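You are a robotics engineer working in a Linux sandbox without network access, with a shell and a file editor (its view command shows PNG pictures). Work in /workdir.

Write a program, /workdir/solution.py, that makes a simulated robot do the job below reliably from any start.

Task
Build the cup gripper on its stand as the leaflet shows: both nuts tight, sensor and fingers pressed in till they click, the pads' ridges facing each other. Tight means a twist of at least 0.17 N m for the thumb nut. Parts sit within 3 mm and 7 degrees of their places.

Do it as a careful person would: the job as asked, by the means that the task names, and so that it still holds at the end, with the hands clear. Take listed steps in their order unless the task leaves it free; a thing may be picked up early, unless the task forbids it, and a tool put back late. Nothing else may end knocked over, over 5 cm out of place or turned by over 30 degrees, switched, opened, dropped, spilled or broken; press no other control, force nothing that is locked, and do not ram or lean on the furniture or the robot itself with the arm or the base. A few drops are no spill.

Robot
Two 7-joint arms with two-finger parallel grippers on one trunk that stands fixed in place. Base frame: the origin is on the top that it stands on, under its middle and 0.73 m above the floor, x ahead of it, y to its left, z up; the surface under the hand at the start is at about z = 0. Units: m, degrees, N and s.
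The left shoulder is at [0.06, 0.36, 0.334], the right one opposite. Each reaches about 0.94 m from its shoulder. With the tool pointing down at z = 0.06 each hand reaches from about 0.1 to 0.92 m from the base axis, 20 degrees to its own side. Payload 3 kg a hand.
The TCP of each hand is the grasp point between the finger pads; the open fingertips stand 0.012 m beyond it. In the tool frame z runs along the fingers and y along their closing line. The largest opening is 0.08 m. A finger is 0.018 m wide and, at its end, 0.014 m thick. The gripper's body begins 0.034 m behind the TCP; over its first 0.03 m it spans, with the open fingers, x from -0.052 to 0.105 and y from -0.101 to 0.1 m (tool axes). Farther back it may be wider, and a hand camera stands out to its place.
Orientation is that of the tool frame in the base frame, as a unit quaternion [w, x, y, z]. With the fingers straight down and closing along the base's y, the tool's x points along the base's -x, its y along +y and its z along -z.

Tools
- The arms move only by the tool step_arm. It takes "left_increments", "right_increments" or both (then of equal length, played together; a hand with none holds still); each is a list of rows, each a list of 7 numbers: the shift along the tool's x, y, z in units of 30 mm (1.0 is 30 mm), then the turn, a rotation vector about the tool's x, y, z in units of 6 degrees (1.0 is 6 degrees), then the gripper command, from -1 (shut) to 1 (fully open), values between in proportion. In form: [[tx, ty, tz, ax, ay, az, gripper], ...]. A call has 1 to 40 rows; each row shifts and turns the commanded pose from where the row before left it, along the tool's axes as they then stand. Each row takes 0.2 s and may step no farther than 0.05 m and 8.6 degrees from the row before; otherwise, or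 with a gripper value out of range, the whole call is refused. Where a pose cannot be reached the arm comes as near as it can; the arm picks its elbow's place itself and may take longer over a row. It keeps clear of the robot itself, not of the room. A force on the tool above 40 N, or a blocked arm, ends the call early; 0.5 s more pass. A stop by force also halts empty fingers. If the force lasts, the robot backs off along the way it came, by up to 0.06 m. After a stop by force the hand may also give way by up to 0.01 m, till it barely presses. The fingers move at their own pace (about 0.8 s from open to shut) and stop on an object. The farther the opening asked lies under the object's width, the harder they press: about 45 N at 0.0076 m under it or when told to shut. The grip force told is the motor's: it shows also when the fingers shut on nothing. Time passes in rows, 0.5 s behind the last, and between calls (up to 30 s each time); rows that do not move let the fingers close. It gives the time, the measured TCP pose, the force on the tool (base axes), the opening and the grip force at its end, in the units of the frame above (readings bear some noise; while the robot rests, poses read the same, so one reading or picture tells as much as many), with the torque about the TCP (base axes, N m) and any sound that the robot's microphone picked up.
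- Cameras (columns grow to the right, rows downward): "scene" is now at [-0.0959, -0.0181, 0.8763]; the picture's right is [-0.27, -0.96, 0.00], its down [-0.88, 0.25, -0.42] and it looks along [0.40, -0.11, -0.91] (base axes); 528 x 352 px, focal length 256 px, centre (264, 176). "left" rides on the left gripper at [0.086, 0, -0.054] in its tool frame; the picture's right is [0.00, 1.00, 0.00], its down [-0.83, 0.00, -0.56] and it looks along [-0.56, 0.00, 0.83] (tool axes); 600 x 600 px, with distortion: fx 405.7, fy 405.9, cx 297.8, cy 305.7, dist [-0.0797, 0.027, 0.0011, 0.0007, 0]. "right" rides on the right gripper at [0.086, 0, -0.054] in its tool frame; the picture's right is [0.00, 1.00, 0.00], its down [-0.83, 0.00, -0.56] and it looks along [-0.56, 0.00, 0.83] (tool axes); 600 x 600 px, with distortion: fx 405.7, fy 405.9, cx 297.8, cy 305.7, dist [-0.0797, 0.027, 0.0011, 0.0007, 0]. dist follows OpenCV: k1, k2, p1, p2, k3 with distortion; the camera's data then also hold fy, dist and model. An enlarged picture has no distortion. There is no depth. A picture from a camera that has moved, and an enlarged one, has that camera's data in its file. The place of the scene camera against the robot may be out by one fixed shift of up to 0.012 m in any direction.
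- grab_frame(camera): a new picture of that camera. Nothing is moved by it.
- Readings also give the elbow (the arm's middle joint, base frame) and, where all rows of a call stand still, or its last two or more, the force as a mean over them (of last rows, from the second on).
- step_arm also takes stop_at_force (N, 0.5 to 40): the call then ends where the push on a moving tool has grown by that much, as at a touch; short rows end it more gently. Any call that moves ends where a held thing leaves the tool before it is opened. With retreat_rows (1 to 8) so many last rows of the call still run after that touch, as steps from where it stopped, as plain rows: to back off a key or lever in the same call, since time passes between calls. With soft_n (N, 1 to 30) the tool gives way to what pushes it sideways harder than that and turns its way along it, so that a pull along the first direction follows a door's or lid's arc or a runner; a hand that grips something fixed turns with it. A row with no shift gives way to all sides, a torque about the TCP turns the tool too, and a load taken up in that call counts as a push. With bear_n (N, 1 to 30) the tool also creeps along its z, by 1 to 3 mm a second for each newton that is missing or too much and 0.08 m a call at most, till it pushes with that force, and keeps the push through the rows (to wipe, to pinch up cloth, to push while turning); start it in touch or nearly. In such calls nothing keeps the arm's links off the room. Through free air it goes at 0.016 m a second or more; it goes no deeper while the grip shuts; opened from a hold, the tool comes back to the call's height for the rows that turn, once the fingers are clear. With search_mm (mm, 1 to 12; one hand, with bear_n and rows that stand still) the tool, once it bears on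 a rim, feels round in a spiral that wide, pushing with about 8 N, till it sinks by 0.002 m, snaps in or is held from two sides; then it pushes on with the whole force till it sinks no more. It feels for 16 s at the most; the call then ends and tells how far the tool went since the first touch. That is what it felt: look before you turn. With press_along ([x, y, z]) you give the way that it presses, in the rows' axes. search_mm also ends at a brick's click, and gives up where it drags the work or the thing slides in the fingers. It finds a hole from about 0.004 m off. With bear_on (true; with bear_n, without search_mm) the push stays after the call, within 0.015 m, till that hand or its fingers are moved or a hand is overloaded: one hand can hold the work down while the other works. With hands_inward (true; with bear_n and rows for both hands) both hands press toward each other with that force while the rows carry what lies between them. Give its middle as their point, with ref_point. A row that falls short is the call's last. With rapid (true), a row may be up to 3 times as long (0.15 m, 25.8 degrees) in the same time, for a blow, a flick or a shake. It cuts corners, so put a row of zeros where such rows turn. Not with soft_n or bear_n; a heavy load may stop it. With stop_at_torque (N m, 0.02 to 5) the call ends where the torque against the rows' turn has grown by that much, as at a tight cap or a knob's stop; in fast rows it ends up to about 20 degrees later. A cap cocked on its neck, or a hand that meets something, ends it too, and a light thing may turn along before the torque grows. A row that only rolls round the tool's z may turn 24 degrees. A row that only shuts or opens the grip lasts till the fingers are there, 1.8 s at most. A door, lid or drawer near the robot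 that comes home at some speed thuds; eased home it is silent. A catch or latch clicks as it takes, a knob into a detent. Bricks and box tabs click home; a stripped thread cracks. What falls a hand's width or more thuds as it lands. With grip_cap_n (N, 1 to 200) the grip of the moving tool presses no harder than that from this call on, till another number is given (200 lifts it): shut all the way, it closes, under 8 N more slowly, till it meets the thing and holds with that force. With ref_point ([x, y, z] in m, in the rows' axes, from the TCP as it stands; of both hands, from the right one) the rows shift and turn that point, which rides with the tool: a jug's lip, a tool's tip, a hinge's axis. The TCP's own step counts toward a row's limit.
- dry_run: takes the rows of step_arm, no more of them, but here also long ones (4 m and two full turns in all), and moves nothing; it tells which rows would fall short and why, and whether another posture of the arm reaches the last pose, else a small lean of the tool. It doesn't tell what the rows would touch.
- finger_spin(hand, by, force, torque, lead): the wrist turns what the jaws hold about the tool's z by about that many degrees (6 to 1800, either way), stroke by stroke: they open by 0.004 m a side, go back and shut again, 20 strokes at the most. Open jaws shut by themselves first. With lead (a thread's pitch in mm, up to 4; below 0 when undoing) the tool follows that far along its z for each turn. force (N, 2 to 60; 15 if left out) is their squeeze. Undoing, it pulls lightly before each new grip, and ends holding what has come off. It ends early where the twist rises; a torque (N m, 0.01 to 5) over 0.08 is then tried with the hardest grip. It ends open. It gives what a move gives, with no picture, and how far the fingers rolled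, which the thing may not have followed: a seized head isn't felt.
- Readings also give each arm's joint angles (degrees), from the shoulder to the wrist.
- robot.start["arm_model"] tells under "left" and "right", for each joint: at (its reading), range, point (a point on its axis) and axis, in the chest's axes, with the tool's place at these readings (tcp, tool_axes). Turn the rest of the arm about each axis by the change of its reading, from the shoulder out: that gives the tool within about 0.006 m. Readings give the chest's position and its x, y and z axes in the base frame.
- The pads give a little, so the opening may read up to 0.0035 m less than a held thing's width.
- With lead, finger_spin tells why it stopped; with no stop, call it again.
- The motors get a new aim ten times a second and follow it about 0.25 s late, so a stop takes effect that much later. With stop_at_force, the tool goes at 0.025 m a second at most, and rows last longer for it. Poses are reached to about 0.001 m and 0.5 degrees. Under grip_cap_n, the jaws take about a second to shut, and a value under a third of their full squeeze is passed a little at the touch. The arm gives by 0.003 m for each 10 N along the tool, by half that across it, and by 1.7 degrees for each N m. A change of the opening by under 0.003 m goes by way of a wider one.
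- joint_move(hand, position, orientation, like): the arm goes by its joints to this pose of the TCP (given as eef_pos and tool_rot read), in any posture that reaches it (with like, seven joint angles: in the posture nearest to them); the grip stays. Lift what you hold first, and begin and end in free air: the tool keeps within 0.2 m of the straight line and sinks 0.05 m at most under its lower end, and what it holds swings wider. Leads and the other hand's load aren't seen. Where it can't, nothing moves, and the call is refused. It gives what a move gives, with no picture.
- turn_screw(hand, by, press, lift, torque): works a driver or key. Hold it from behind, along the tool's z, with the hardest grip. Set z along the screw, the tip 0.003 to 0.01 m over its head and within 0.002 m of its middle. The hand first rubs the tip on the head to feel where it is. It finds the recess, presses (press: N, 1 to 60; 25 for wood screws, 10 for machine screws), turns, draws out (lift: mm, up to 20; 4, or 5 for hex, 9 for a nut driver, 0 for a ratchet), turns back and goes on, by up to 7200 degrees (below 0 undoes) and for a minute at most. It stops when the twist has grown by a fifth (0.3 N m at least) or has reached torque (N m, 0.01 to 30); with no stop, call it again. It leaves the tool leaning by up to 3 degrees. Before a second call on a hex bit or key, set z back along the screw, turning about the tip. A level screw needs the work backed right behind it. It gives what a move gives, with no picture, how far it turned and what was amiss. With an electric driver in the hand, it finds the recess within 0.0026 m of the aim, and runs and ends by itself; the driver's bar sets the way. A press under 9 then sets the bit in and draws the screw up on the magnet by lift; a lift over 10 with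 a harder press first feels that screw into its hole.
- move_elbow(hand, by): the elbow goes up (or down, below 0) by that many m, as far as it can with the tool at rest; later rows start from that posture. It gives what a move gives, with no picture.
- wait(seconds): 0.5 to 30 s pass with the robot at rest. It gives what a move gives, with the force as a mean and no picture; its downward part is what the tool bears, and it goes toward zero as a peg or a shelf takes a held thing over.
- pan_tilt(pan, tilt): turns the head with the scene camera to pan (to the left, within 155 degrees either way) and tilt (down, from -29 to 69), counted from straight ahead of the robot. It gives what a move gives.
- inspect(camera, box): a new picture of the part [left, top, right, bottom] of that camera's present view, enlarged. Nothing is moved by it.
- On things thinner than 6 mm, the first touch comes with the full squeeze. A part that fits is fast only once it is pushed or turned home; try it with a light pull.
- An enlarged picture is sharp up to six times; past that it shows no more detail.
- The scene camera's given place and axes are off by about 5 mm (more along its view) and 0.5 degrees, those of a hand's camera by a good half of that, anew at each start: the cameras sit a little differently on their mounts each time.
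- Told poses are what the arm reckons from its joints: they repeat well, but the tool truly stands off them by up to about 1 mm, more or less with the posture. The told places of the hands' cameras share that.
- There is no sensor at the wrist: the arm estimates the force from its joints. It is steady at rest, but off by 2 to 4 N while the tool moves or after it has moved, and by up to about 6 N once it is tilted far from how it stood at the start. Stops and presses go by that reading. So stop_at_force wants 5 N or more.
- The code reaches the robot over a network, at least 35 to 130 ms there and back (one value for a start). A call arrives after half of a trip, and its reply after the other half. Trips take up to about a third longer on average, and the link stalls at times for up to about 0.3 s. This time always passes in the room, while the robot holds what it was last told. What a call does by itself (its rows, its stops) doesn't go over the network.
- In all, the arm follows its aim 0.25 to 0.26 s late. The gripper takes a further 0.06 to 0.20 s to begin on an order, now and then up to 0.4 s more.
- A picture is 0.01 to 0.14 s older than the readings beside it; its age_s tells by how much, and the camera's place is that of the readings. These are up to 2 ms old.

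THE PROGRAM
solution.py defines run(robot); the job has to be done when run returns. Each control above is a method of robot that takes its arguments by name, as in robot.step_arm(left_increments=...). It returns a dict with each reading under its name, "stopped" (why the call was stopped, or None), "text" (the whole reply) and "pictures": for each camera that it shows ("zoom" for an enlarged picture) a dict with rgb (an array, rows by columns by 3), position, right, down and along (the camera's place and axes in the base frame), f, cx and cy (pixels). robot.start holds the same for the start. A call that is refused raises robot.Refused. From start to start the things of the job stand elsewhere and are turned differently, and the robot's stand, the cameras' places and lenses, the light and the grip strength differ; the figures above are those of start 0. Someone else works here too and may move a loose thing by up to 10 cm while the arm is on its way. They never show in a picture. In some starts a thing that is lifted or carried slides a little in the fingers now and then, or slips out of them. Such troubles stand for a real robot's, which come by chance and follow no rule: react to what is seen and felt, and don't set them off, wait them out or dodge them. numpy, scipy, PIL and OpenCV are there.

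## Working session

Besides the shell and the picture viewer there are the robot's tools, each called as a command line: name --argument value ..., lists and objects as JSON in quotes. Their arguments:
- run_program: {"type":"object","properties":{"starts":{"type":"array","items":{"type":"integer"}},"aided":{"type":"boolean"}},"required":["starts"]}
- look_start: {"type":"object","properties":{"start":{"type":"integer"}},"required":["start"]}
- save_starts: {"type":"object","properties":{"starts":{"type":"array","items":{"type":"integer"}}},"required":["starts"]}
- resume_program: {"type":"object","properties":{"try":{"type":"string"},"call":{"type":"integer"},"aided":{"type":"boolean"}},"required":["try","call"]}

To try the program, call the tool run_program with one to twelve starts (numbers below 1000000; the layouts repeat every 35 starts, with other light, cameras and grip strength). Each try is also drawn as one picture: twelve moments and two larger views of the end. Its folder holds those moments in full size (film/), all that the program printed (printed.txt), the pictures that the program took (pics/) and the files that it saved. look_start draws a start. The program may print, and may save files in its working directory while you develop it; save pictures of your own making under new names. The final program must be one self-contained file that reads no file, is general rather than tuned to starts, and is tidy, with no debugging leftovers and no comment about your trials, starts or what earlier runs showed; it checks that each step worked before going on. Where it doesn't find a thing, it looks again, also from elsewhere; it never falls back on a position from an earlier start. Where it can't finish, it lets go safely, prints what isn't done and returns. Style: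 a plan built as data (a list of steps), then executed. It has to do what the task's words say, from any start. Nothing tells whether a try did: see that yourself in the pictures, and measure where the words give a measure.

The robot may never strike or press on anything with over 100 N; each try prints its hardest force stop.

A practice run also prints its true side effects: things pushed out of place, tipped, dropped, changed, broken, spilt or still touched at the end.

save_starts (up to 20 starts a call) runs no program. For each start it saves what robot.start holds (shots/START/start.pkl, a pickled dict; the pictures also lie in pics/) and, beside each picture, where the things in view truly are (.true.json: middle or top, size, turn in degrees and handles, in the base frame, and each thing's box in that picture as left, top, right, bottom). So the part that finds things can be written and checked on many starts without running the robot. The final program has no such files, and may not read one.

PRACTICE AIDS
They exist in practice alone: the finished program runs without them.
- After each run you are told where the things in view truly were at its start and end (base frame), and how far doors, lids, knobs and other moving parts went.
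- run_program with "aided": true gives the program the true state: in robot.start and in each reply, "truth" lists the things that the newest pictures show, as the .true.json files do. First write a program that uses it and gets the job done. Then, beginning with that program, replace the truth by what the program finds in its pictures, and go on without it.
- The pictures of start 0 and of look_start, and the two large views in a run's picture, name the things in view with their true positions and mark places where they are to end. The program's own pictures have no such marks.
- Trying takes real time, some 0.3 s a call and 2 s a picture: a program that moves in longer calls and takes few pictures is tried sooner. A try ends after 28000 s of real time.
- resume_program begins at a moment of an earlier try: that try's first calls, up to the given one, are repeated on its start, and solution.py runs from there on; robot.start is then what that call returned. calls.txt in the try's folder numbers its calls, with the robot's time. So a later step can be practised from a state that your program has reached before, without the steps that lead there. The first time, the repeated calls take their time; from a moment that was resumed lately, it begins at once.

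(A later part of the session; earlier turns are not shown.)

```bash
cd /workdir && cat src/00_head.py src/10_geometry.py src/20_parts.py
```

```text
"""Builds the cup gripper on its stand.

Lengths are in millimetres and angles in degrees, except in the calls to the robot.
"""
import collections
import contextlib
import functools
import itertools
from dataclasses import dataclass, field

import cv2
import numpy as np
from numpy.linalg import inv, norm
from scipy.optimize import least_squares
from scipy.spatial import cKDTree
from scipy.spatial.transform import Rotation

cv2.setNumThreads(1)
# ---------------------------------------------------------------- geometry

def rotation(vector):
    """Rotation matrix of a rotation vector in degrees."""
    return cv2.Rodrigues(np.radians(np.asarray(vector, float)))[0]


def rotation_vector(matrix):
    return Rotation.from_matrix(matrix).as_rotvec(degrees=True)


def frame(position=(0, 0, 0), axes=np.eye(3)):
    result = np.eye(4)
    result[:3, :3], result[:3, 3] = axes, position
    return result


def level(x=0.0, y=0.0, z=0.0, yaw=0.0):
    """An upright frame."""
    return frame((x, y, z), rotation((0, 0, yaw)))


def twist(values):
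    """A frame from a shift and a rotation vector."""
    return frame(values[:3], rotation(values[3:]))


def offset(a, b):
    """The twist that leads from frame a to frame b, in a's axes."""
    step = inv(a) @ b
    return np.r_[step[:3, 3], rotation_vector(step[:3, :3])]


def apply(pose, points):
    return np.asarray(points, float) @ pose[:3, :3].T + pose[:3, 3]


def yaw_of(pose):
    return np.degrees(np.arctan2(pose[1, 0], pose[0, 0]))


def wrap(angle, period=360.0):
    return (angle + period / 2) % period - period / 2


def unit(vectors):
    return vectors / np.maximum(norm(vectors, axis=-1, keepdims=True), 1e-9)


def lifted(pose, height):
    return level(z=height) @ pose


def gap(a, b):
    """Level distance between the origins of two frames."""
    return norm(a[:2, 3] - b[:2, 3])


def near(a, b, distance, angle):
    way = offset(a, b)
    return norm(way[:3]) < distance and norm(way[3:]) < angle


def upright(pose):
    """The pose, set level on the table."""
    return level(*pose[:2, 3], 0, yaw_of(pose))


def is_tipped(pose):
    return pose[2, 2] < 0.7


def is_flat(pose):
    """Whether a thing lies level on one of its faces."""
    return abs(pose[2, :3]).max() > 0.9995


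def leeway(pose, shift, rise, turn):
    """How far each of a thing's six freedoms may be off. One that lies flat keeps lying as it does."""
    up = abs(pose[2, :3]) > 0.7
    return np.r_[np.where(up, rise, shift), np.where(up, turn, 0)] if is_flat(pose) else np.repeat((shift, 3.0), 3)


def aligning(a, b):
    """The least turn that takes direction a to direction b, as a frame."""
    return frame(axes=Rotation.align_vectors([b], [a])[0].as_matrix())


def rectangle(x0, x1, y0, y1):
    return np.array([(x0, y0), (x1, y0), (x1, y1), (x0, y1)], float)


def circle(radius, x=0.0, y=0.0, corners=32):
    angles = np.linspace(0, 2 * np.pi, corners, endpoint=False)
    return np.c_[x + radius * np.cos(angles), y + radius * np.sin(angles)]


def at_height(points, z):
    return np.c_[points, np.full(len(points), z)]


def walk(outline, spacing):
    """Points along a closed counter-clockwise outline, with their outward normals."""
    points, normals = [], []
    for a, b in zip(outline, np.roll(outline, -1, axis=0)):
        count = max(1, round(norm(b - a) / spacing))
        points.append(a + np.outer((np.arange(count) + 0.5) / count, b - a))
        normals.append(np.tile(unit(np.array([b[1] - a[1], a[0] - b[0]])), (count, 1)))
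    return np.vstack(points), np.vstack(normals)


class Prism:
    """An upright convex solid whose top edge may be bevelled."""

    def __init__(self, outline, bottom, top, bevel=0.0):
        self.outline, self.bottom, self.top, self.bevel = np.array(outline, float), bottom, top, bevel
        points, normals = walk(self.outline, np.inf)
        sides = np.c_[at_height(normals, 0), np.sum(points * normals, axis=1)]
        planes = [sides, [(0, 0, 1, top), (0, 0, -1, -bottom)]]
        if bevel:
            planes.append((sides + (0, 0, 1, top - bevel)) / np.sqrt(2))
        self.planes = np.vstack(planes)
        self.corners = np.vstack([at_height(self.outline, bottom), at_height(self.outline, top)])

    def distance(self, points):
        """How far at least the points lie outside; below zero inside."""
        return np.max(self.planes[:, :3] @ points.T - self.planes[:, 3:], axis=0)

    def hides(self, points, eye):
        """Which of the lines from the points to the eye pass through this solid."""
        outside = self.planes[:, :3] @ points.T - self.planes[:, 3:]
        rate = (self.planes[:, :3] @ eye - self.planes[:, 3])[:, None] - outside + 1e-9
        crossing, leaving = -outside / rate, rate > 0
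        return np.where(leaving, 0, crossing).max(axis=0) < np.where(leaving, crossing, 1).min(axis=0)

    def rims(self, spacing):
        """Rows of point, tangent and the normals of the two faces that meet there."""
        points, normals = walk(self.outline, spacing)
        side, up = at_height(normals, 0), np.tile((0, 0, 1.0), (len(points), 1))
        along = np.cross(up, side)
        rows = [np.c_[at_height(points, self.bottom), along, side, -up],
                np.c_[at_height(points - self.bevel * normals, self.top), along, side, up]]
        if self.bevel:
            rows.append(np.c_[at_height(points, self.top - self.bevel), along, side, unit(side + up)])
        return rows

    def heights(self, spacing):
        count = max(1, round((self.top - self.bevel - self.bottom) / spacing))
        return self.bottom + (np.arange(count) + 0.5) / count * (self.top - self.bevel - self.bottom)

    def edges(self, spacing):
        rows = self.rims(spacing)
        normals = self.planes[:len(self.outline), :3]
        for corner, after, before in zip(self.outline, normals, np.roll(normals, 1, axis=0)):
            if after @ before < 0.6:
                rows.append([(*corner, z, 0, 0, 1, *after, *before) for z in self.heights(spacing)])
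        return np.vstack(rows)

    def limbs(self, eye, spacing):
        """Edges that depend on the point of view."""
        return np.zeros((0, 12))


class Cylinder(Prism):
    def __init__(self, radius, bottom, top, bevel=0.0, x=0.0, y=0.0):
        super().__init__(circle(radius, x, y, 48 if radius > 20 else 32 if radius > 6 else 16), bottom, top, bevel)
        self.radius, self.centre = radius, np.array([x, y])

    def limbs(self, eye, spacing):
        towards = eye[:2] - self.centre
        if norm(towards) < 2 * self.radius:
            return np.zeros((0, 12))
        rows = []
        for side in (-1, 1):
            angle = np.arctan2(towards[1], towards[0]) + side * np.arccos(self.radius / norm(towards))
            out = np.array([np.cos(angle), np.sin(angle), 0])
            rows += [(*(self.centre + self.radius * out[:2]), z, 0, 0, 1, *out, *out) for z in self.heights(spacing)]
        return np.array(rows)


def box(half_x, half_y, bottom, top, bevel=0.0, x=0.0, y=0.0):
    return Prism(rectangle(x - half_x, x + half_x, y - half_y, y + half_y), bottom, top, bevel)


class Body:
    """Solids that belong together."""

    def __init__(self, solids):
        self.solids = solids
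        self.corners = np.vstack([solid.corners for solid in solids])
        self.low, self.high = self.corners.min(axis=0), self.corners.max(axis=0)
        self.middle = (self.low + self.high) / 2
        self.radius = norm(self.corners - self.middle, axis=1).max()
        self.planes = np.vstack([solid.planes for solid in solids])
        self.first_planes = np.cumsum([0] + [len(solid.planes) for solid in solids[:-1]])

    def distance(self, points):
        outside = points @ self.planes[:, :3].T - self.planes[:, 3]
        return np.maximum.reduceat(outside, self.first_planes, axis=1).min(axis=1)

    def holds(self, points):
        return self.distance(points) < 0

    def hides(self, points, eye):
        aside = self.middle - eye
        result = aside @ aside - np.maximum(unit(points - eye) @ aside, 0) ** 2 < self.radius ** 2
        if result.any():
            result[result] = np.any([solid.hides(points[result], eye) for solid in self.solids], axis=0)
        return result


def lowest(body, pose):
    return (body.corners @ pose[2, :3]).min() + pose[2, 3]


def hidden(points, eye, screens):
    """Which points lie behind any of the (body, pose) pairs."""
    result = np.zeros(len(points), bool)
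    for body, pose in screens:
        back = inv(pose)
        result |= body.hides(apply(back, points), apply(back, eye))
    return result


class Shape(Body):
    """A body that is known by its edges. The mouths of its holes are given as (outline, height)."""

    def __init__(self, solids, holes=(), spacing=2.0):
        super().__init__(solids)
        self.holes, self.spacing = holes, spacing
        rows = np.vstack([solid.edges(spacing) for solid in solids])
        point, first, second = rows[:, :3], rows[:, 6:9], rows[:, 9:]
        filled = sum(self.holds(point + 0.1 * way).astype(int)
                     for way in (first + second, first - 1.3 * second, second - 1.3 * first))
        rows = [rows[filled % 2 == 0]]
        for outline, z in holes:
            points, normals = walk(outline, spacing)
            up = np.tile((0, 0, 1.0), (len(points), 1))
            out = up if z > self.low[2] else -up
            sunk = self.holds(at_height(points, z) + 0.2 * out)
            rows.append(np.c_[at_height(points, z), np.cross(up, at_height(normals, 0)), out * (1 + 4 * sunk)[:, None], out])
        self.fixed_edges = np.vstack(rows)
        self.cloud = self.surface(max(spacing, 2.5))

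    def edges(self, eye):
        """Points and tangents of the edges that show from the eye."""
        rows = np.vstack([self.fixed_edges] + [solid.limbs(eye, self.spacing) for solid in self.solids])
        shown = ~self.hides(rows[:, :3] + 0.15 * (rows[:, 6:9] + rows[:, 9:]), eye)
        return rows[shown, :3], rows[shown, 3:6]

    def tops(self, spacing):
        """Points on the faces that look up."""
        xs, ys = (np.arange(self.low[i] + spacing / 2, self.high[i], spacing) for i in (0, 1))
        grid = np.stack(np.meshgrid(xs, ys), axis=-1).reshape(-1, 2)
        found = []
        for solid in self.solids:
            points = at_height(grid, solid.top + 0.1)
            found.append(points[(solid.distance(points - (0, 0, 0.2)) < 0) & ~self.holds(points)])
        found = np.vstack(found)
        for outline, z in self.holes:
            found = found[Prism(outline, z - 1, z + 1).distance(found) > 0]
        return found

    def surface(self, spacing):
        """Points all over the sides and tops, for keeping clear of them."""
        walls = [at_height(np.vstack([solid.outline, walk(solid.outline, spacing)[0]]), z) for solid in self.solids
                 for z in np.linspace(solid.bottom, solid.top, 2 + int((solid.top - solid.bottom) / (2 * spacing)))]
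        return np.vstack(walls + [self.tops(2 * spacing)])


class Group:
    """(shape, pose) pairs that are seen as one shape."""

    def __init__(self, members):
        self.members = members
        self.corners = np.vstack([apply(pose, shape.corners) for shape, pose in members])
        self.middle = (self.corners.min(axis=0) + self.corners.max(axis=0)) / 2

    def edges(self, eye):
        found = [(shape.edges(apply(inv(pose), eye)), pose) for shape, pose in self.members]
        points = np.vstack([apply(pose, points) for (points, _), pose in found])
        tangents = np.vstack([tangents @ pose[:3, :3].T for (_, tangents), pose in found])
        shown = ~hidden(points + 0.8 * unit(eye - points), eye, self.members)
        return points[shown], tangents[shown]
# ------------------------------------------------------------------- parts

EDGE_CONTRAST = 0.06
ROD = 20.0
ROD_TIP = 115.0
THREAD_PITCH = 1.0


def rod_holes(radius, z):
    return [(circle(radius, x, corners=20), z) for x in (-ROD, ROD)]


def rounded(half_x, half_y, radius):
    arc = circle(radius, corners=16)
    return np.vstack([np.roll(arc, -4 * i, axis=0)[:5] + (sx * (half_x - radius), sy * (half_y - radius))
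                      for i, (sx, sy) in enumerate(((1, 1), (-1, 1), (-1, -1), (1, -1)))])


def teeth(count, outline, bottom, top):
    return [Prism(outline @ rotation((0, 0, 360 * i / count))[:2, :2], bottom, top) for i in range(count)]


SHAPES = dict(
    stand=Shape([box(69.7, 54.7, 0, 8, 0.9), Cylinder(24, 8, 20), Cylinder(31, 20, 28, 0.8)]
                + [Cylinder(2.85, 28, ROD_TIP, 1, x) for x in (-ROD, ROD)],
                [(circle(4.15, x, y, 16), 8.8) for x in (-58, 58) for y in (-43, 43)], 3),
    disc=Shape([Cylinder(29, 0.3, 11.7)], rod_holes(3.55, 11.7)),
    ring=Shape([Cylinder(29, 0.3, 9.8)], rod_holes(3.55, 9.8) + [(circle(11.05), 9.8)]),
    motor=Shape([Cylinder(29, 0.3, 29.8), Cylinder(3, 29.8, 48, 1)], rod_holes(3.5, 29.8)),
    rail=Shape([box(82, 26, 0, 8)] + [box(83, 3.3, 8, 19, 0.8, y=y) for y in (-22.7, 22.7)]
               + [box(2, 19.4, 8, 19, 0.8, x) for x in (-81, 81)] + [box(4.2, 8.25, 8, 18.6, x=x) for x in (-28.9, 28.9)]
               + [box(6.3, 4.4, 8, 19, 0.8, x, y) for x in (-72.7, 72.7) for y in (-15, 15)],
               rod_holes(3.5, 8) + [(circle(3.5, corners=20), 8)], 3),
    pinion=Shape([Cylinder(8.1, 0, 10, 0.4)] + teeth(16, rectangle(7.5, 9.1, -0.68, 0.68), 0.4, 9.5),
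                 [(circle(3.2, corners=20), 9.2), (circle(4, corners=20), 10)], 1.5),
    slide=Shape([box(12, 19, 0, 22, 0.8), Prism(rectangle(12, 80, -19, -9.3), 0, 10)],
                [(rectangle(-5, 5, -11, 11), 22)]),
    stop=Shape([box(6, 10, 0, 22)], spacing=1.5),
    cover=Shape([Prism(rounded(32, 26, 3), 0, 10, 0.3)], rod_holes(3.7, 10) + [(circle(5, corners=20), 10)]),
    nut=Shape([Cylinder(7, 0, 5), Cylinder(11.1, 5, 16, 0.4)], [(circle(3.7, corners=20), z) for z in (0, 16)], 1.5),
    sensor=Shape([Cylinder(4.5, 0, 8.5), Cylinder(7, 8.5, 31, 1)], [(circle(3.5, corners=20), 31.5)], 1.5),
    finger=Shape([box(4, 10, 0, 16), box(7, 14, 16, 30, 0.5), box(4, 11, 30, 72, 1.2)]),
    pad=Shape([box(8.5, 15.5, 0, 34),
               Prism([(8.5, 3), (15, 13), (15, 15.5), (8.5, 15.5)], 0, 34),
               Prism([(8.5, -3), (8.5, -15.5), (15, -15.5), (15, -13)], 0, 34)], [(rectangle(-4.7, 4.7, -11.7, 11.7), 0)], 1.5),
    holder=Shape([box(85, 28, 0, 12, 0.5)] + [box(8, 14.5, 12, 24, 0.8, x) for x in (-62, 62)]
                 + [Cylinder(8, 12, 18)], spacing=4),
    leaflet=Shape([Prism([(-96, 0), (96, 0), (0, 265)], -210, 210)], spacing=8),
    notebook=Shape([box(77, 105, 0, 13)], spacing=6),
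)


def trunk(left_shoulder, right_shoulder):
    """The robot's mast and the feet and shoulders of its arms. A shoulder is slim on the side that its arm works on."""
    solids = [Prism(circle(60, -18, 0, 12), 0, 120), box(45, 26, 120, 600, x=-15)]
    for y, radius in ((360, left_shoulder), (-360, right_shoulder)):
        solids += [box(85, 98, 0, 60, x=-15, y=y), Prism(circle(76, 60, y, 12), 0, 190),
                   Prism(circle(radius, 60, y, 12), 190, 420)]
    return Shape(solids, spacing=12)


TRUNK = dict(left=trunk(80, 125), right=trunk(125, 80))
```

```bash
cd /workdir && cat src/30_vision.py src/37_locate.py
```

```text
# ------------------------------------------------------------------ vision

def sample(image, pixels):
    """The image at sub-pixel places; zero outside of it."""
    flat = pixels.reshape(-1, 2).astype(np.float32)
    padded = np.zeros((-(-len(flat) // 1024) * 1024 or 1024, 2), np.float32)
    padded[:len(flat)] = flat
    values = cv2.remap(image, padded.reshape(-1, 1024, 2), None, cv2.INTER_LINEAR)
    return values.reshape(len(padded), -1)[:len(flat)].reshape(pixels.shape[:-1] + image.shape[2:])


class View:
    """An enlarged picture (free of distortion) and the frame of the camera that took it."""

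    def __init__(self, picture, pose):
        self.rgb, self.pose = picture["rgb"], pose
        self.f, self.centre = picture["f"], np.array([picture["cx"], picture["cy"]]) - 0.5
        self.size = np.array(self.rgb.shape[1::-1])
        self.cache = {}

    @property
    def eye(self):
        return self.pose[:3, 3]

    def project(self, points):
        local = (points - self.eye) @ self.pose[:3, :3]
        return self.centre + self.f * local[..., :2] / np.maximum(local[..., 2:], 1.0)

    def on_level(self, pixels, z):
        rays = np.c_[(pixels - self.centre) / self.f, np.ones(len(pixels))] @ self.pose[:3, :3].T
        return self.eye + rays * ((z - self.eye[2]) / np.minimum(rays[:, 2], -0.05))[:, None]

    def inside(self, pixels, margin=3):
        return np.all((pixels >= margin) & (pixels < self.size - 1 - margin), axis=-1)

    def scale(self, point):
        """Pixels to the millimetre at that point."""
        return self.f / max((point - self.eye) @ self.pose[:3, 2], 1.0)

    def tones(self, blur):
        """Logarithmic brightness, redness and blueness."""
        if ("tones", blur) not in self.cache:
            red, green, blue = cv2.split(np.log(cv2.GaussianBlur(self.rgb.astype(np.float32), (0, 0), blur) + 10))
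            self.cache["tones", blur] = cv2.merge([(red + green + blue) / 3, red - green, blue - green])
        return self.cache["tones", blur]

    def tensor(self, blur):
        """Products of the colour gradient, scaled so that a step of one gives about one."""
        if ("tensor", blur) not in self.cache:
            tones = self.tones(blur) * np.float32([1, 2, 1.5]) * (2.5 * np.hypot(blur, 0.9) / 8)
            gx, gy = cv2.Sobel(tones, -1, 1, 0), cv2.Sobel(tones, -1, 0, 1)
            self.cache["tensor", blur] = cv2.merge([np.sum(g, axis=2) for g in (gx * gx, gx * gy, gy * gy)])
        return self.cache["tensor", blur]

    def edge_map(self, blur):
        """Saturated edge strength, with the doubled angle of the edge's normal."""
        if ("edges", blur) not in self.cache:
            xx, xy, yy = cv2.split(self.tensor(blur))
            self.cache["edges", blur] = cv2.merge([xx - yy, 2 * xy]) / (xx + yy + EDGE_CONTRAST ** 2)[..., None]
        return self.cache["edges", blur]

    def outline(self, shape, pose, screens=()):
        """The shape's edges that show here: their points (shape's frame), pixels and normals."""
        points, tangents = shape.edges(apply(inv(pose), self.eye))
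        world = apply(pose, points)
        pixels = self.project(world)
        way = unit(self.project(apply(pose, points + 0.1 * tangents)) - pixels)
        keep = self.inside(pixels) & ~hidden(world, self.eye, screens)
        return points[keep], pixels[keep], np.c_[way[:, 1], -way[:, 0]][keep]

    def support(self, pixels, normals, blur):
        """How well edges at these pixels are borne out, from -1 to 1."""
        doubled = np.stack([normals[:, 0] ** 2 - normals[:, 1] ** 2, 2 * normals[:, 0] * normals[:, 1]], axis=-1)
        return np.sum(sample(self.edge_map(blur), pixels) * doubled, axis=-1)

    def nearest_edges(self, pixels, normals, reach):
        """For each pixel the way along its normal to the best edge within reach, and that edge's weight."""
        steps = np.arange(-np.ceil(reach) - 1, np.ceil(reach) + 1.1, 0.5)
        xx, xy, yy = np.moveaxis(sample(self.tensor(1.2), pixels[:, None] + normals[:, None] * steps[:, None]), 2, 0)
        nx, ny = normals[:, :1], normals[:, 1:]
        across = np.maximum(xx * nx * nx + 2 * xy * nx * ny + yy * ny * ny, 0)
        strength = np.sqrt(across)
        before, here, after = strength[:, :-2], strength[:, 1:-1], strength[:, 2:]
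        weight = (across / (xx + yy + EDGE_CONTRAST ** 2))[:, 1:-1] ** 2 * ((here >= before) & (here > after))
        merit = weight * np.sqrt(here) * np.exp(-(steps[1:-1] / reach) ** 2)
        best = np.arange(len(pixels)), merit.argmax(axis=1)
        bend = np.minimum(before[best] - 2 * here[best] + after[best], -1e-9)
        return steps[1:-1][best[1]] + np.clip(0.25 * (before[best] - after[best]) / bend, -0.5, 0.5), weight[best]


def edge_score(view, shape, pose, screens=(), tolerance=0.4):
    """The share of the shape's edges that the picture shows within the tolerance."""
    _, pixels, normals = view.outline(shape, pose, screens)
    if len(pixels) < 20:
        return 0.0
    reach = max(1.0, tolerance * view.scale(apply(pose, shape.middle)))
    way, weight = view.nearest_edges(pixels, normals, reach)
    return float(np.mean(np.sqrt(weight) * (abs(way) <= reach)))


def search(view, shape, poses, ways, reach, step, screens=(), keep=4):
    """Shifts each pose over a grid along two directions; gives the best (score, pose) pairs."""
    ticks = np.arange(-reach, reach + step / 2, step)
    shifts = np.stack(np.meshgrid(ticks, ticks), axis=-1).reshape(-1, 2) @ np.asarray(ways, float)
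    blur = max(1.0, round(0.6 * step * view.scale(apply(poses[0], shape.middle)) * 2) / 2)
    found = []
    for pose in poses:
        points, _, normals = view.outline(shape, pose, screens)
        if len(points) >= 20:
            some = slice(None, None, 1 + len(points) // 220)
            pixels = view.project(apply(pose, points[some]) + shifts[:, None])
            scores = view.support(pixels, normals[some], blur).mean(axis=1)
            found.append((float(scores.max()), frame(shifts[scores.argmax()]) @ pose))
    return sorted(found, key=lambda pair: -pair[0])[:keep]


def edge_equations(view, shape, pose, screens, reach):
    """Weighted linear equations for small twists of the shape and of the camera."""
    points, pixels, normals = view.outline(shape, pose, screens)
    if len(points) < 10:
        return np.zeros((0, 6)), np.zeros((0, 6)), np.zeros(0)
    reach = max(1.5, reach * view.scale(apply(pose, shape.middle)))
    way, weight = view.nearest_edges(pixels, normals, reach)
    weight = np.sqrt(weight / (1 + (2.5 * way / reach) ** 2)) * 2 / reach
    local = apply(inv(view.pose) @ pose, points)
    slope = np.c_[normals, -np.sum(normals * local[:, :2], axis=1) / local[:, 2]] * view.f / local[:, 2:]
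    own = slope @ view.pose[:3, :3].T @ pose[:3, :3]
    of_shape = np.c_[own, np.radians(np.cross(points, own))]
    of_camera = -np.c_[slope, np.radians(np.cross(local, slope))]
    return of_shape * weight[:, None], of_camera * weight[:, None], way * weight


def fit(views, shape, pose, spread, reaches=(1.5, 1.0, 0.7, 0.5, 0.35, 0.35)):
    """Moves the pose till its edges meet those in the (view, screens) pairs.

    `spread` tells how far each of the six freedoms of the shape's frame may be off."""
    start, stiffness = pose, 1 / np.maximum(spread, 1e-4)
    for reach in reaches:
        parts = [edge_equations(view, shape, pose, screens, reach) for view, screens in views]
        rows = np.vstack([0.3 * part[0] for part in parts] + [np.diag(stiffness)])
        values = np.concatenate([0.3 * part[2] for part in parts] + [stiffness * offset(pose, start)])
        pose = pose @ twist(np.linalg.lstsq(rows, values, rcond=None)[0])
    return pose
# ------------------------------------------------- finding a part that fell

HIGHEST_REST = 135.0
FREE = (4, 4, 4, 12, 12, 12)


def novelty(view, kind, screens):
    """Two masks: what looks like that kind though no known thing explains it, and where it may be hidden or mimicked."""
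    like = likeness(view, LOOKS[kind]) > 0.5
    novel, covered = like.copy(), np.zeros_like(like)
    for body, pose in screens:
        for solid in body.solids:
            mask = silhouette(view, Body([solid]), pose)
            covered |= mask > 0
            if mask.any() and like[mask > 0].mean() > 0.3:
                novel &= cv2.dilate(mask, np.ones((5, 5))) == 0
    return cv2.morphologyEx(np.uint8(novel), cv2.MORPH_OPEN, np.ones((3, 3))), np.uint8(covered | like)


def suspects(view, kind, screens):
    """What may be a stray part of that kind: how well its size suits, and the line of sight to it (two points)."""
    _, _, stats, centres = cv2.connectedComponentsWithStats(novelty(view, kind, screens)[0])
    found = []
    for area, foot, head in zip(stats[1:, cv2.CC_STAT_AREA], *(view.on_level(centres[1:], z) for z in (0, HIGHEST_REST))):
        size = area / (1.1 * SHAPES[kind].radius * view.scale(foot)) ** 2
        if 0.12 < size < 5 and np.all((foot[:2] > TABLE[0]) & (foot[:2] < TABLE[1])):
            found.append((min(size, 1 / size), np.array([foot, head])))
    view.cache.clear()
    return found


def cross(a, b):
    """Whether two lines of sight meet."""
    return norm(np.linspace(*a, 30) - np.linspace(*b, 30), axis=1).min() < 15


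def attraction(view, kind, screens, point):
    """A map that is 1 on what is novel and 1/2 where the part may hide, and that slopes away from both."""
    novel, possible = (cv2.distanceTransform(1 - mask, cv2.DIST_L2, 3) / view.scale(point)
                       for mask in novelty(view, kind, screens))
    return np.maximum(1 / (1 + np.minimum(novel, 1e4) / 4), 0.5 / (1 + np.minimum(possible, 1e4) / 4))


def covering_poses(views, kind, sight, count=24):
    """Poses near the line of sight in which the part covers what is novel in all the (view, screens) pairs."""
    shape, chance = SHAPES[kind], np.random.default_rng(0)
    points = chance.choice(shape.cloud, 60) - shape.middle
    maps = [(view, attraction(view, kind, screens, sight[0])) for view, screens in views]

    def merit(states):
        world = states[:, None, :3] + points @ Rotation.from_rotvec(states[:, 3:]).inv().as_matrix()
        return (np.mean([sample(values, view.project(world)).mean(axis=1) for view, values in maps], axis=0)
                + 0.03 * np.minimum(world[..., 2].min(axis=1), 0))

    places = np.linspace(*sight, 4000) + chance.normal(0, shape.radius / 4, (4000, 3))
    states = np.c_[places, Rotation.random(4000, chance).as_rotvec()]
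    merits = merit(states)
    for stride in np.geomspace(0.5, 0.02, 70):
        trials = states + stride * chance.normal(size=states.shape) * np.repeat((shape.radius / 2, 1), 3)
        gains = merit(trials) - merits
        states[gains > 0], merits = trials[gains > 0], merits + np.maximum(gains, 0)
        best = np.argsort(-merits)[:max(150, int(0.88 * len(merits)))]
        states, merits = states[best], merits[best]
    poses = []
    for state in states:
        pose = frame(state[:3], rotation(np.degrees(state[3:]))) @ frame(-shape.middle)
        if kind in SAME_EITHER_WAY_UP and pose[2, 2] < 0:
            pose = pose @ twist((0, 0, 2 * shape.middle[2], 180, 0, 0))
        if len(poses) < count and not any(near(pose, other, 4, 12) for other in poses):
            poses.append(pose)
    return poses


def grounded(shape, pose):
    """The pose, set flat on the table if it is all but so."""
    middle = frame(apply(pose, shape.middle))
    flat = middle @ aligning(pose[:3, :3] @ np.round(pose[2, :3]), (0, 0, 1)) @ inv(middle) @ pose
    flat = lifted(flat, -lowest(shape, flat))
    return flat if abs(apply(flat, shape.corners) - apply(pose, shape.corners)).max() < 2 else pose


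def locate(views, kind, sight, guesses):
    """The part, lying in any way, near the line of sight or at one of the guessed poses; with a score from 0 to 1."""
    shape = SHAPES[kind]

    def fitted(pose):
        pose = grounded(shape, fit(views, shape, pose, FREE, (3, 2.5, 2, 1.5, 1, 0.7, 0.5, 0.5)))
        return Thing(kind, pose, np.mean(sorted(rating(view, kind, pose, screens) for view, screens in views)[-2:]))

    def score(pose):
        return sum(edge_score(view, shape, pose, screens, 1) for view, screens in views)

    guesses = guesses + [thing.pose for view, screens in views for thing in detect(view, kind, screens, 1)]
    best = max(map(fitted, covering_poses(views, kind, sight) + guesses), key=weight)
    spun = max((best.pose @ level(yaw=yaw) for yaw in range(0, 360, 4)), key=score)
    return max(best, fitted(spun), key=weight)
```

```bash
cd /workdir && cat src/40_arm.py src/50_room.py src/55_table.py
```

```text
# -------------------------------------------------------------------- arms

POINTING_DOWN = np.diag([-1.0, 1.0, -1.0, 1.0])
FULL_OPENING = 80.0
FINGERTIP = 12.0
PAD = 18.0
RELEASE = 5.0
ROW_UNITS = (30, 30, 30, 6, 6, 6)
MOST_ROWS = 40
JOINT_MARGINS = (6, 6, 6, 3, 6, 6, 8)


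class Setback(Exception):
    """Something did not go as planned. `stray` is a part that may no longer be where it was thought to be."""

    def __init__(self, text, stray=None):
        super().__init__(text)
        self.stray = stray


class NoWay(Setback):
    """A hand cannot get to a pose. It has not set out."""


def hand_pose(x, y, z, yaw, tilt=0.0):
    """The tool pointing down. Its camera looks along `yaw`, and more steeply with `tilt`."""
    return level(x, y, z, yaw) @ POINTING_DOWN @ twist((0, 0, 0, 0, tilt, 0))


@functools.lru_cache
def jaws(opening):
    """The fingers and the palm, in the tool's frame."""
    return Body([box(half_x, half_y, top, tip, y=side * (opening / 2 + half_y)) for side in (-1, 1)
                 for half_x, half_y, top, tip in ((9, 7.25, -6, FINGERTIP), (11, 10.5, -34, -6))]
                + [box(21, 103, -100, -34)])


@functools.lru_cache
def whole_hand(opening):
    """The jaws with the box behind them, the camera and the wrist."""
    return Body(jaws(opening).solids + [box(17, 21, -80, -33, x=-37), box(44, 24, -100, -40, x=65),
                                        Prism(circle(75, corners=12), -300, -100)])


def backed(tool, distance):
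    """The tool's pose, drawn back along its fingers."""
    return tool @ level(z=-distance)


def line(start, goal, stride=40.0):
    """Poses along a straight line, without the start."""
    step = offset(start, goal)
    count = int(np.ceil(max(norm(step[:3]) / stride, norm(step[3:]) / 7.5, 1e-6)))
    return [start @ twist(step * (i + 1) / count) for i in range(count)]


def camera_frame(picture):
    axes = np.c_[picture["right"], picture["down"], picture["along"]]
    return frame(1000 * np.asarray(picture["position"]), Rotation.from_matrix(axes).as_matrix())


class Chain:
    """The joints of one arm."""

    def __init__(self, model, chest):
        self.rest, self.range = np.array(model["at"]), np.array(model["range"])
        self.points = 1000 * (np.array(model["point"]) + chest)
        self.axes = unit(np.array(model["axis"]))
        self.tool = frame(1000 * (np.array(model["tcp"]) + chest), np.array(model["tool_axes"]).T)
        self.base = self.points[0, :2]

    def forward(self, joints):
        """The tool's frame, and a point and the direction of each joint's axis."""
        turn, shift, points, axes = np.eye(3), np.zeros(3), [], []
        for point, axis, angle in zip(self.points, self.axes, joints - self.rest):
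            points.append(turn @ point + shift)
            axes.append(turn @ axis)
            turn = turn @ rotation(axis * angle)
            shift = points[-1] - turn @ point
        return frame(shift, turn) @ self.tool, np.array(points), np.array(axes)

    def links(self, joints):
        """Roomy (body, pose) pairs round the upper arm, the forearm and the hand."""
        tool, points, _ = self.forward(joints)
        pairs = []
        for a, b, radius in ((points[1], points[3], 115), (points[3], points[5], 100), (points[5], points[6], 75)):
            link = Body([Prism(circle(radius, corners=8), -80, norm(b - a) + 80)])
            pairs.append((link, frame(a) @ aligning((0, 0, 1), b - a)))
        return pairs + [(whole_hand(FULL_OPENING), tool)]

    def bearing(self, pose):
        x, y = pose[:2, 3] - self.base
        return np.degrees(np.arctan2(y, x))

    def solve(self, pose, near=None, swings=(0,)):
        """Joint angles for the pose: near the given ones, or else with the elbow as upright as can be. Or None."""
        if near is not None:
            return self.converge(pose, near, 0)
        sense = np.sign(self.axes[0, 2])
        bearing = self.bearing(pose)
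        roll = -sense * wrap(np.degrees(np.arctan2(-pose[0, 1], pose[1, 1])) - bearing)
        for swing in swings:
            seed = [sense * bearing - 70 * swing, -40 if swing else 10, 50 * swing, 165 if swing else 135,
                    80 * swing, 60 if swing else 35, roll - 90 * swing]
            seed[6] = self.range[6].mean() + wrap(seed[6] - self.range[6].mean())
            joints = self.converge(pose, np.array(seed, float), 0 if swing else 6)
            if joints is not None:
                return joints
        return None

    def converge(self, pose, joints, upright_turns):
        low, high = (self.range + np.outer(JOINT_MARGINS, (1, -1))).T
        joints = np.clip(joints, low, high)
        for turn in range(30):
            tool, points, axes = self.forward(joints)
            error = np.r_[(pose[:3, 3] - tool[:3, 3]) / 300, cv2.Rodrigues(pose[:3, :3] @ tool[:3, :3].T)[0][:, 0]]
            if turn >= upright_turns and norm(error) < 1e-3:
                return joints
            jacobian = np.r_[np.cross(axes, tool[:3, 3] - points).T / 300, axes.T]
            wish = np.eye(7)[2] * -0.5 * np.radians(joints[2]) * (turn < upright_turns)
            for _ in range(2):
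                inverse = jacobian.T @ inv(jacobian @ jacobian.T + 1e-3 * np.eye(6))
                step = np.degrees(inverse @ error + wish - inverse @ jacobian @ wish)
                stuck = ((joints <= low) & (step < 0)) | ((joints >= high) & (step > 0))
                if not stuck.any():
                    break
                jacobian = jacobian * ~stuck
            joints = np.clip(joints + step * min(1.0, 20 / max(abs(step).max(), 1e-6)), low, high)
        return None


class Arm:
    """One arm with its gripper and camera. `aim` is the pose that it was last told to take.

    Each arm is a little off in its own way, so each keeps the pose at which it has found the `stand`.
    `shunned` holds the poses that it has lately failed to take."""

    def __init__(self, robot, name):
        self.robot, self.name = robot, name
        self.chain = Chain(robot.start["arm_model"][name], np.array(robot.start["chest position"]))
        self.side = 1 if name == "left" else -1
        self.lens, self.clicked = robot.start["pictures"][name], False
        self.read(robot.start)
        self.aim, self.opening, self.load, self.still = self.pose, FULL_OPENING, None, True
        self.stand, self.shunned = None, []
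        self.mount = inv(self.pose) @ camera_frame(self.lens)
        self.parking = level(*self.chain.base, 0, 60 * self.side) @ hand_pose(420, 0, 380, 0)

    def read(self, reply):
        w, x, y, z = reply[self.name + "_tool_rot"]
        self.pose = frame(1000 * np.array(reply[self.name + "_eef_pos"]), Rotation.from_quat([x, y, z, w]).as_matrix())
        self.width = 1000 * reply[self.name + "_width"]
        self.joints = np.array(reply[self.name + "_joint angles"])
        self.force, self.torque = np.array(reply[self.name + "_contact_force"]), np.array(reply[self.name + "_ft_torque"])
        self.clicked |= any(sound in str(reply.get("heard")) for sound in ("snap", "click"))
        self.text = reply["text"]  # dev
        self.reply = reply  # dev
        return reply

    def call(self, control, **arguments):
        try:
            reply = getattr(self.robot, control)(**arguments)
        except self.robot.Refused as refusal:
            raise Setback(f"the robot refused: {refusal}") from refusal
        self.still = control == "wait"
        return self.read(reply)

    def rows(self, poses):
        grip = float(np.clip(2 * self.opening / FULL_OPENING - 1, -1, 1))
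        steps = [offset(a, b) / ROW_UNITS for a, b in zip([self.aim] + poses, poses)]
        return {self.name + "_increments": [[*step.tolist(), grip] for step in steps]}

    def play(self, poses, **options):
        """Steps through the poses, one row each. Tells whether it got to the last one.

        Rows only add up, so `aim` is drawn toward where the hand arrives in free air, lest it drift."""
        for first in range(0, len(poses), MOST_ROWS):
            some = poses[first:first + MOST_ROWS]
            stopped = self.call("step_arm", **self.rows(some), **options)["stopped"]
            error = offset(some[-1], self.pose)
            if stopped or norm(error[:3]) > 12 or norm(error[3:]) > 5:
                trace("   stop", self.name, (stopped or self.text[:200])[:110], error)  # dev
                self.aim = self.pose
                return False
            moved, self.aim = norm(some[-1][:3, 3] - self.aim[:3, 3]), some[-1]
            trace("   # err", self.name, round(moved), self.pose[:3, 3] - self.aim[:3, 3], self.force)  # dev
            if moved > 5 and norm(self.force) < 4.5:
                self.aim = frame(0.4 * (self.pose[:3, 3] - self.aim[:3, 3])) @ self.aim
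        return True

    def bear_down(self, force, **options):
        """Presses straight down with that force, and eases off."""
        self.call("step_arm", **self.rows([self.aim] * 8), bear_n=force, press_along=(-self.aim[2, :3]).tolist(), **options)
        trace("   bore", force, self.pose[:3, 3] - self.aim[:3, 3], self.force, self.text.split("time:")[0][:300])  # dev
        self.aim = self.pose

    def move(self, *goals, stride=40.0, **options):
        poses = [self.aim]
        for goal in goals:
            poses += line(poses[-1], goal, stride)
        return self.play(poses[1:], **options)

    def follow(self, path):
        """Moves along closely spaced poses in rows of full length."""
        kept = [self.aim]
        for pose, after in zip(path, path[1:]):
            if len(line(kept[-1], after)) > 1:
                kept.append(pose)
        return self.move(*kept[1:], path[-1])

    def can_follow(self, path):
        """Whether the robot finds that it can take the path without touching itself."""
        some = [path[int(i)] for i in np.linspace(0, len(path) - 1, min(len(path), MOST_ROWS))]
        try:
            text = self.robot.dry_run(**self.rows(some))["text"]
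        except self.robot.Refused:
            trace("   refused", sys.exc_info()[1])  # dev
            return False
        if "every row is in reach" not in text: trace("   dry", text[:400])  # dev
        return "every row is in reach" in text

    def settle(self, goal):
        """Goes to a pose nearby, and takes out some of the miss if friction leaves a large one."""
        if not self.move(goal, stride=10, stop_at_force=12):
            return False
        trace("   miss", self.pose[:3, 3] - goal[:3, 3])  # dev
        return abs(self.pose[2, 3] - goal[2, 3]) < 2 and (gap(self.pose, goal) < 0.6 or self.move(goal))

    def back_off(self):
        """Draws the open fingers back from what is between them, slowly at first."""
        self.move(backed(self.aim, 15), stride=4)
        self.move(backed(self.aim, 50), stride=20)

    def roll(self, centre, angle):
        """Moves the hand's axis onto that of `centre`, and rolls it to that angle from it."""
        now = yaw_of(inv(centre) @ self.aim)
        angles = np.linspace(now, angle, 1 + int(np.ceil(abs(angle - now) / 23)))
        return self.play([centre @ level(yaw=each) for each in angles])

    def feels_twist(self, torque):
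        """Turns what is between the jaws clockwise a little. Tells whether it took that twist."""
        stopped = self.call("finger_spin", hand=self.name, by=50, force=60, torque=torque, lead=THREAD_PITCH)["stopped"]
        self.aim, self.opening = self.pose, self.width
        trace("  spin", stopped, self.reply.get("fingers rolled"))  # dev
        return "rose to the torque" in str(stopped)

    def set_opening(self, opening, **options):
        self.opening = float(np.clip(opening, 0, FULL_OPENING))
        return self.play([self.aim], **options)

    def jump(self, pose):
        """Goes through free air by the joints. Tells whether it got there."""
        joints = self.chain.solve(pose)
        if joints is None:
            return False
        x, y, z, w = Rotation.from_matrix(pose[:3, :3]).as_quat().tolist()
        try:
            self.call("joint_move", hand=self.name, position=(pose[:3, 3] / 1000).tolist(),
                      orientation=[w, x, y, z], like=joints.tolist())
        except Setback:
            return False
        arrived = norm(offset(pose, self.pose)) < 4
        self.aim = pose if arrived else self.pose
        return arrived

    def vantage(self, point, turn, tilt, distance):
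        """The tool's pose from which the camera looks at the point, turned that far from the arm's own bearing."""
        tool = hand_pose(0, 0, 0, self.chain.bearing(frame(point)) + turn, tilt)
        return frame(point - apply(tool @ self.mount, (0, 0, distance))) @ tool

    def picture(self, corners):
        """An enlarged picture of that part of the hand camera's view, taken at rest."""
        if not self.still:
            self.call("wait", seconds=0.5)
        reply = self.robot.inspect(camera=self.name, box=[int(round(corner)) for corner in corners])
        return View(reply["pictures"]["zoom"], self.pose @ self.mount)

    def look(self, points, margin=6.0):
        """An enlarged picture that holds the points."""
        local = apply(inv(self.pose @ self.mount), points)
        flat = local[:, :2] / np.maximum(local[:, 2:], 20)
        squared = np.minimum(np.sum(flat ** 2, axis=1, keepdims=True), 1.5)
        bent = flat * (1 + self.lens["dist"][0] * squared + self.lens["dist"][1] * squared ** 2)
        pixels = self.lens["f"] * bent + (self.lens["cx"], self.lens["cy"])
        size = self.lens["rgb"].shape[0]
        low, high = np.clip(pixels.min(axis=0), 0, size), np.clip(pixels.max(axis=0), 0, size)
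        half = np.clip((high - low).max() / 2 + margin * self.lens["f"] / max(local[:, 2].mean(), 20), 50, size / 2)
        middle = np.clip((low + high) / 2, half, size - half)
        return self.picture(np.r_[middle - half, middle + half])

    def still_holds(self):
        return bool(self.load) and self.opening == 0 and self.width > self.load.grip.width - 5

    def screens(self):
        """What of the hand and its load may hide things from its camera."""
        return [(jaws(round(self.width)), self.pose)] + ([self.load.seen_from(self.pose).solid] if self.load else [])
# ------------------------------------------------------------ keeping clear

PLENTY = 12.0
MARGINS = dict(leaflet=5.0, notebook=3.0)
LOOSE_MARGIN = 1.5
ROBOT_MARGIN = 6.0
CELL = 20.0


class Obstacles:
    """Points to keep clear of, each with the margin that it wants."""

    def __init__(self, arm, loose, fixed):
        clouds = [(thing.cloud, MARGINS.get(thing.kind, LOOSE_MARGIN)) for thing in loose]
        clouds += [(thing.cloud, 0.0) for thing in fixed] + [(TRUNK[arm.name].cloud, ROBOT_MARGIN)]
        self.points = np.vstack([points for points, _ in clouds])
        self.margins = np.concatenate([np.full(len(points), margin) for points, margin in clouds])
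        self.tree = cKDTree(self.points)
        cells = np.round(self.points / CELL)
        _, firsts, self.cell_of = np.unique(cells @ (1e6, 1e3, 1), return_index=True, return_inverse=True)
        self.cells = cells[firsts] * CELL

    def room(self, *solids):
        """How far the (body, pose) pairs stay beyond all margins, up to PLENTY."""
        least, reach = PLENTY, PLENTY + ROBOT_MARGIN + CELL
        for body, pose in solids:
            back = inv(pose)
            cells = apply(back, self.cells)
            close = (abs(cells - body.middle) > body.high - body.middle + reach) @ np.ones(3) == 0
            close[close] = body.distance(cells[close]) < reach
            if close.any():
                some = np.flatnonzero(close[self.cell_of])
                least = min(least, (body.distance(apply(back, self.points[some])) - self.margins[some]).min())
        return least

    def hand_room(self, tool, opening, load=None):
        """The room round the hand and the thing in it; below zero too where the hand would touch the table."""
        hand = whole_hand(round(opening))
        if lowest(hand, tool) < 1.5:
            return -1.0
        return self.room((hand, tool), *([load.seen_from(tool).solid] if load else []))

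    def clear_of_forearm(self, points):
        """Whether the arm keeps clear from its elbow to its wrist, given the points of its joints."""
        return self.tree.query(np.linspace(points[3], points[5], 8))[0].min() > 62
# --------------------------------------------------------------- the table

LIKELY = 0.22
SURE = 0.42
EXAMINED = 2.0
SOCKETS = [level(x, 0, 12) for x in (-62, 62)]


def overlap(a, b):
    """Whether two things would stand in each other."""
    if norm(a.middle - b.middle) > a.shape.radius + b.shape.radius or abs(a.bottom - b.bottom) > RAISED:
        return False
    small, large = sorted((a, b), key=lambda thing: thing.shape.radius)
    if not (is_flat(a.pose) and is_flat(b.pose)):
        return np.mean(large.shape.distance(apply(inv(large.pose), small.cloud)) < 0.5) > 0.25
    points = np.float32(small.cloud[::5, :2])
    outlines = [cv2.convexHull(np.float32(apply(large.pose, solid.corners)[:, :2])) for solid in large.shape.solids]
    return np.mean([any(cv2.pointPolygonTest(outline, point, True) > -1 for outline in outlines) for point in points]) > 0.25


@dataclass(eq=False)
class Built(Thing):
    """A part on the stand: where it was seen and where it belongs, both in the stand's frame."""
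    seat: np.ndarray = field(default_factory=level)


class Table:
    """What is known of the things on the table. `expected` counts the loose things of each kind that must be there."""

    def __init__(self, steps):
        self.steps = {step.kind: step for step in steps}
        self.expected = collections.Counter({step.kind: len(step.seats) for step in steps}, holder=1, notebook=1)
        self.loose, self.leaflet, self.stand = [], None, None
        self.built = [Built("stand", level())]

    @property
    def assembly(self):
        return [thing.seen_from(self.stand) for thing in self.built]

    def of_kind(self, kind):
        return sorted((thing for thing in self.loose if thing.kind == kind), key=lambda thing: -thing.score)

    def all_found(self, kind):
        return sum(thing.score > SURE for thing in self.of_kind(kind)) >= self.expected[kind]

    def open_seats(self, step):
        return [seat for seat in step.seats
                if not any(thing.kind == step.kind and gap(thing.seat, seat) < 5 for thing in self.built)]

    def berths(self, kind):
        """The places other than the table that are made for a part of that kind."""
        step = self.steps[kind]
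        sockets = [holder.pose @ socket for holder in self.of_kind("holder") for socket in SOCKETS if kind == "finger"]
        return sockets + [self.stand @ seat for seat in self.open_seats(step) + (step.via.seats if step.via else [])]

    def add_built(self, kind, seat, pose):
        """Counts a part as built, given the pose in the stand's frame at which it was seen."""
        x, y, _, _, _, yaw = offset(seat, pose)
        self.built.append(Built(kind, seat @ level(x, y, 0, yaw), seat=seat))
        self.expected[kind] -= 1

    def obstacles(self, arm, but=(), more=()):
        return Obstacles(arm, [thing for thing in self.loose if thing not in but] + [self.leaflet],
                         self.assembly + list(more))

    def screens(self, arm):
        """What is sure to be there and may hide things from the arm's camera."""
        return arm.screens() + [thing.solid for thing in self.assembly + [self.leaflet]] + [(TRUNK[arm.name], np.eye(4))]

    def known(self, arm):
        """The screens, and the loose things that were seen well."""
        return self.screens(arm) + [thing.solid for thing in self.loose if thing.score > SURE]

    def take_in(self, view, screens, kinds=None):
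        """Brings the loose things up to date from a picture."""
        kinds = kinds or set(+self.expected)
        found = [thing for kind in sorted(kinds - {"finger"}) for thing in detect(view, kind, screens)]
        found = without_rivals(view, [thing for thing in found if thing.score > LIKELY])
        found += [pin_down(view, "finger", holder.pose @ socket, screens, 2, (0,))
                  for holder in found if holder.kind == "holder" for socket in SOCKETS]
        self.merge(found, [thing for thing in self.loose if not is_gone(view, thing, screens)])
        if "sensor" in kinds and not self.all_found("sensor"):
            supports = [thing for thing in self.loose if thing.shape.radius > 25] + self.assembly[:1]
            self.merge(detect_perched_sensor(view, supports, screens), self.loose)

    def merge(self, found, known):
        """Keeps the best of what was just found and what was known, and no doubtful things beyond those expected."""
        self.loose = []
        for thing in sorted(found + known, key=lambda thing: weight(thing) * (1.4 if thing in found else 1), reverse=True):
            if thing.score > LIKELY and not any(overlap(thing, other) for other in self.loose):
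                self.loose.append(thing)
        self.loose = [thing for thing in self.loose if thing.score > SURE or not self.all_found(thing.kind)]
```

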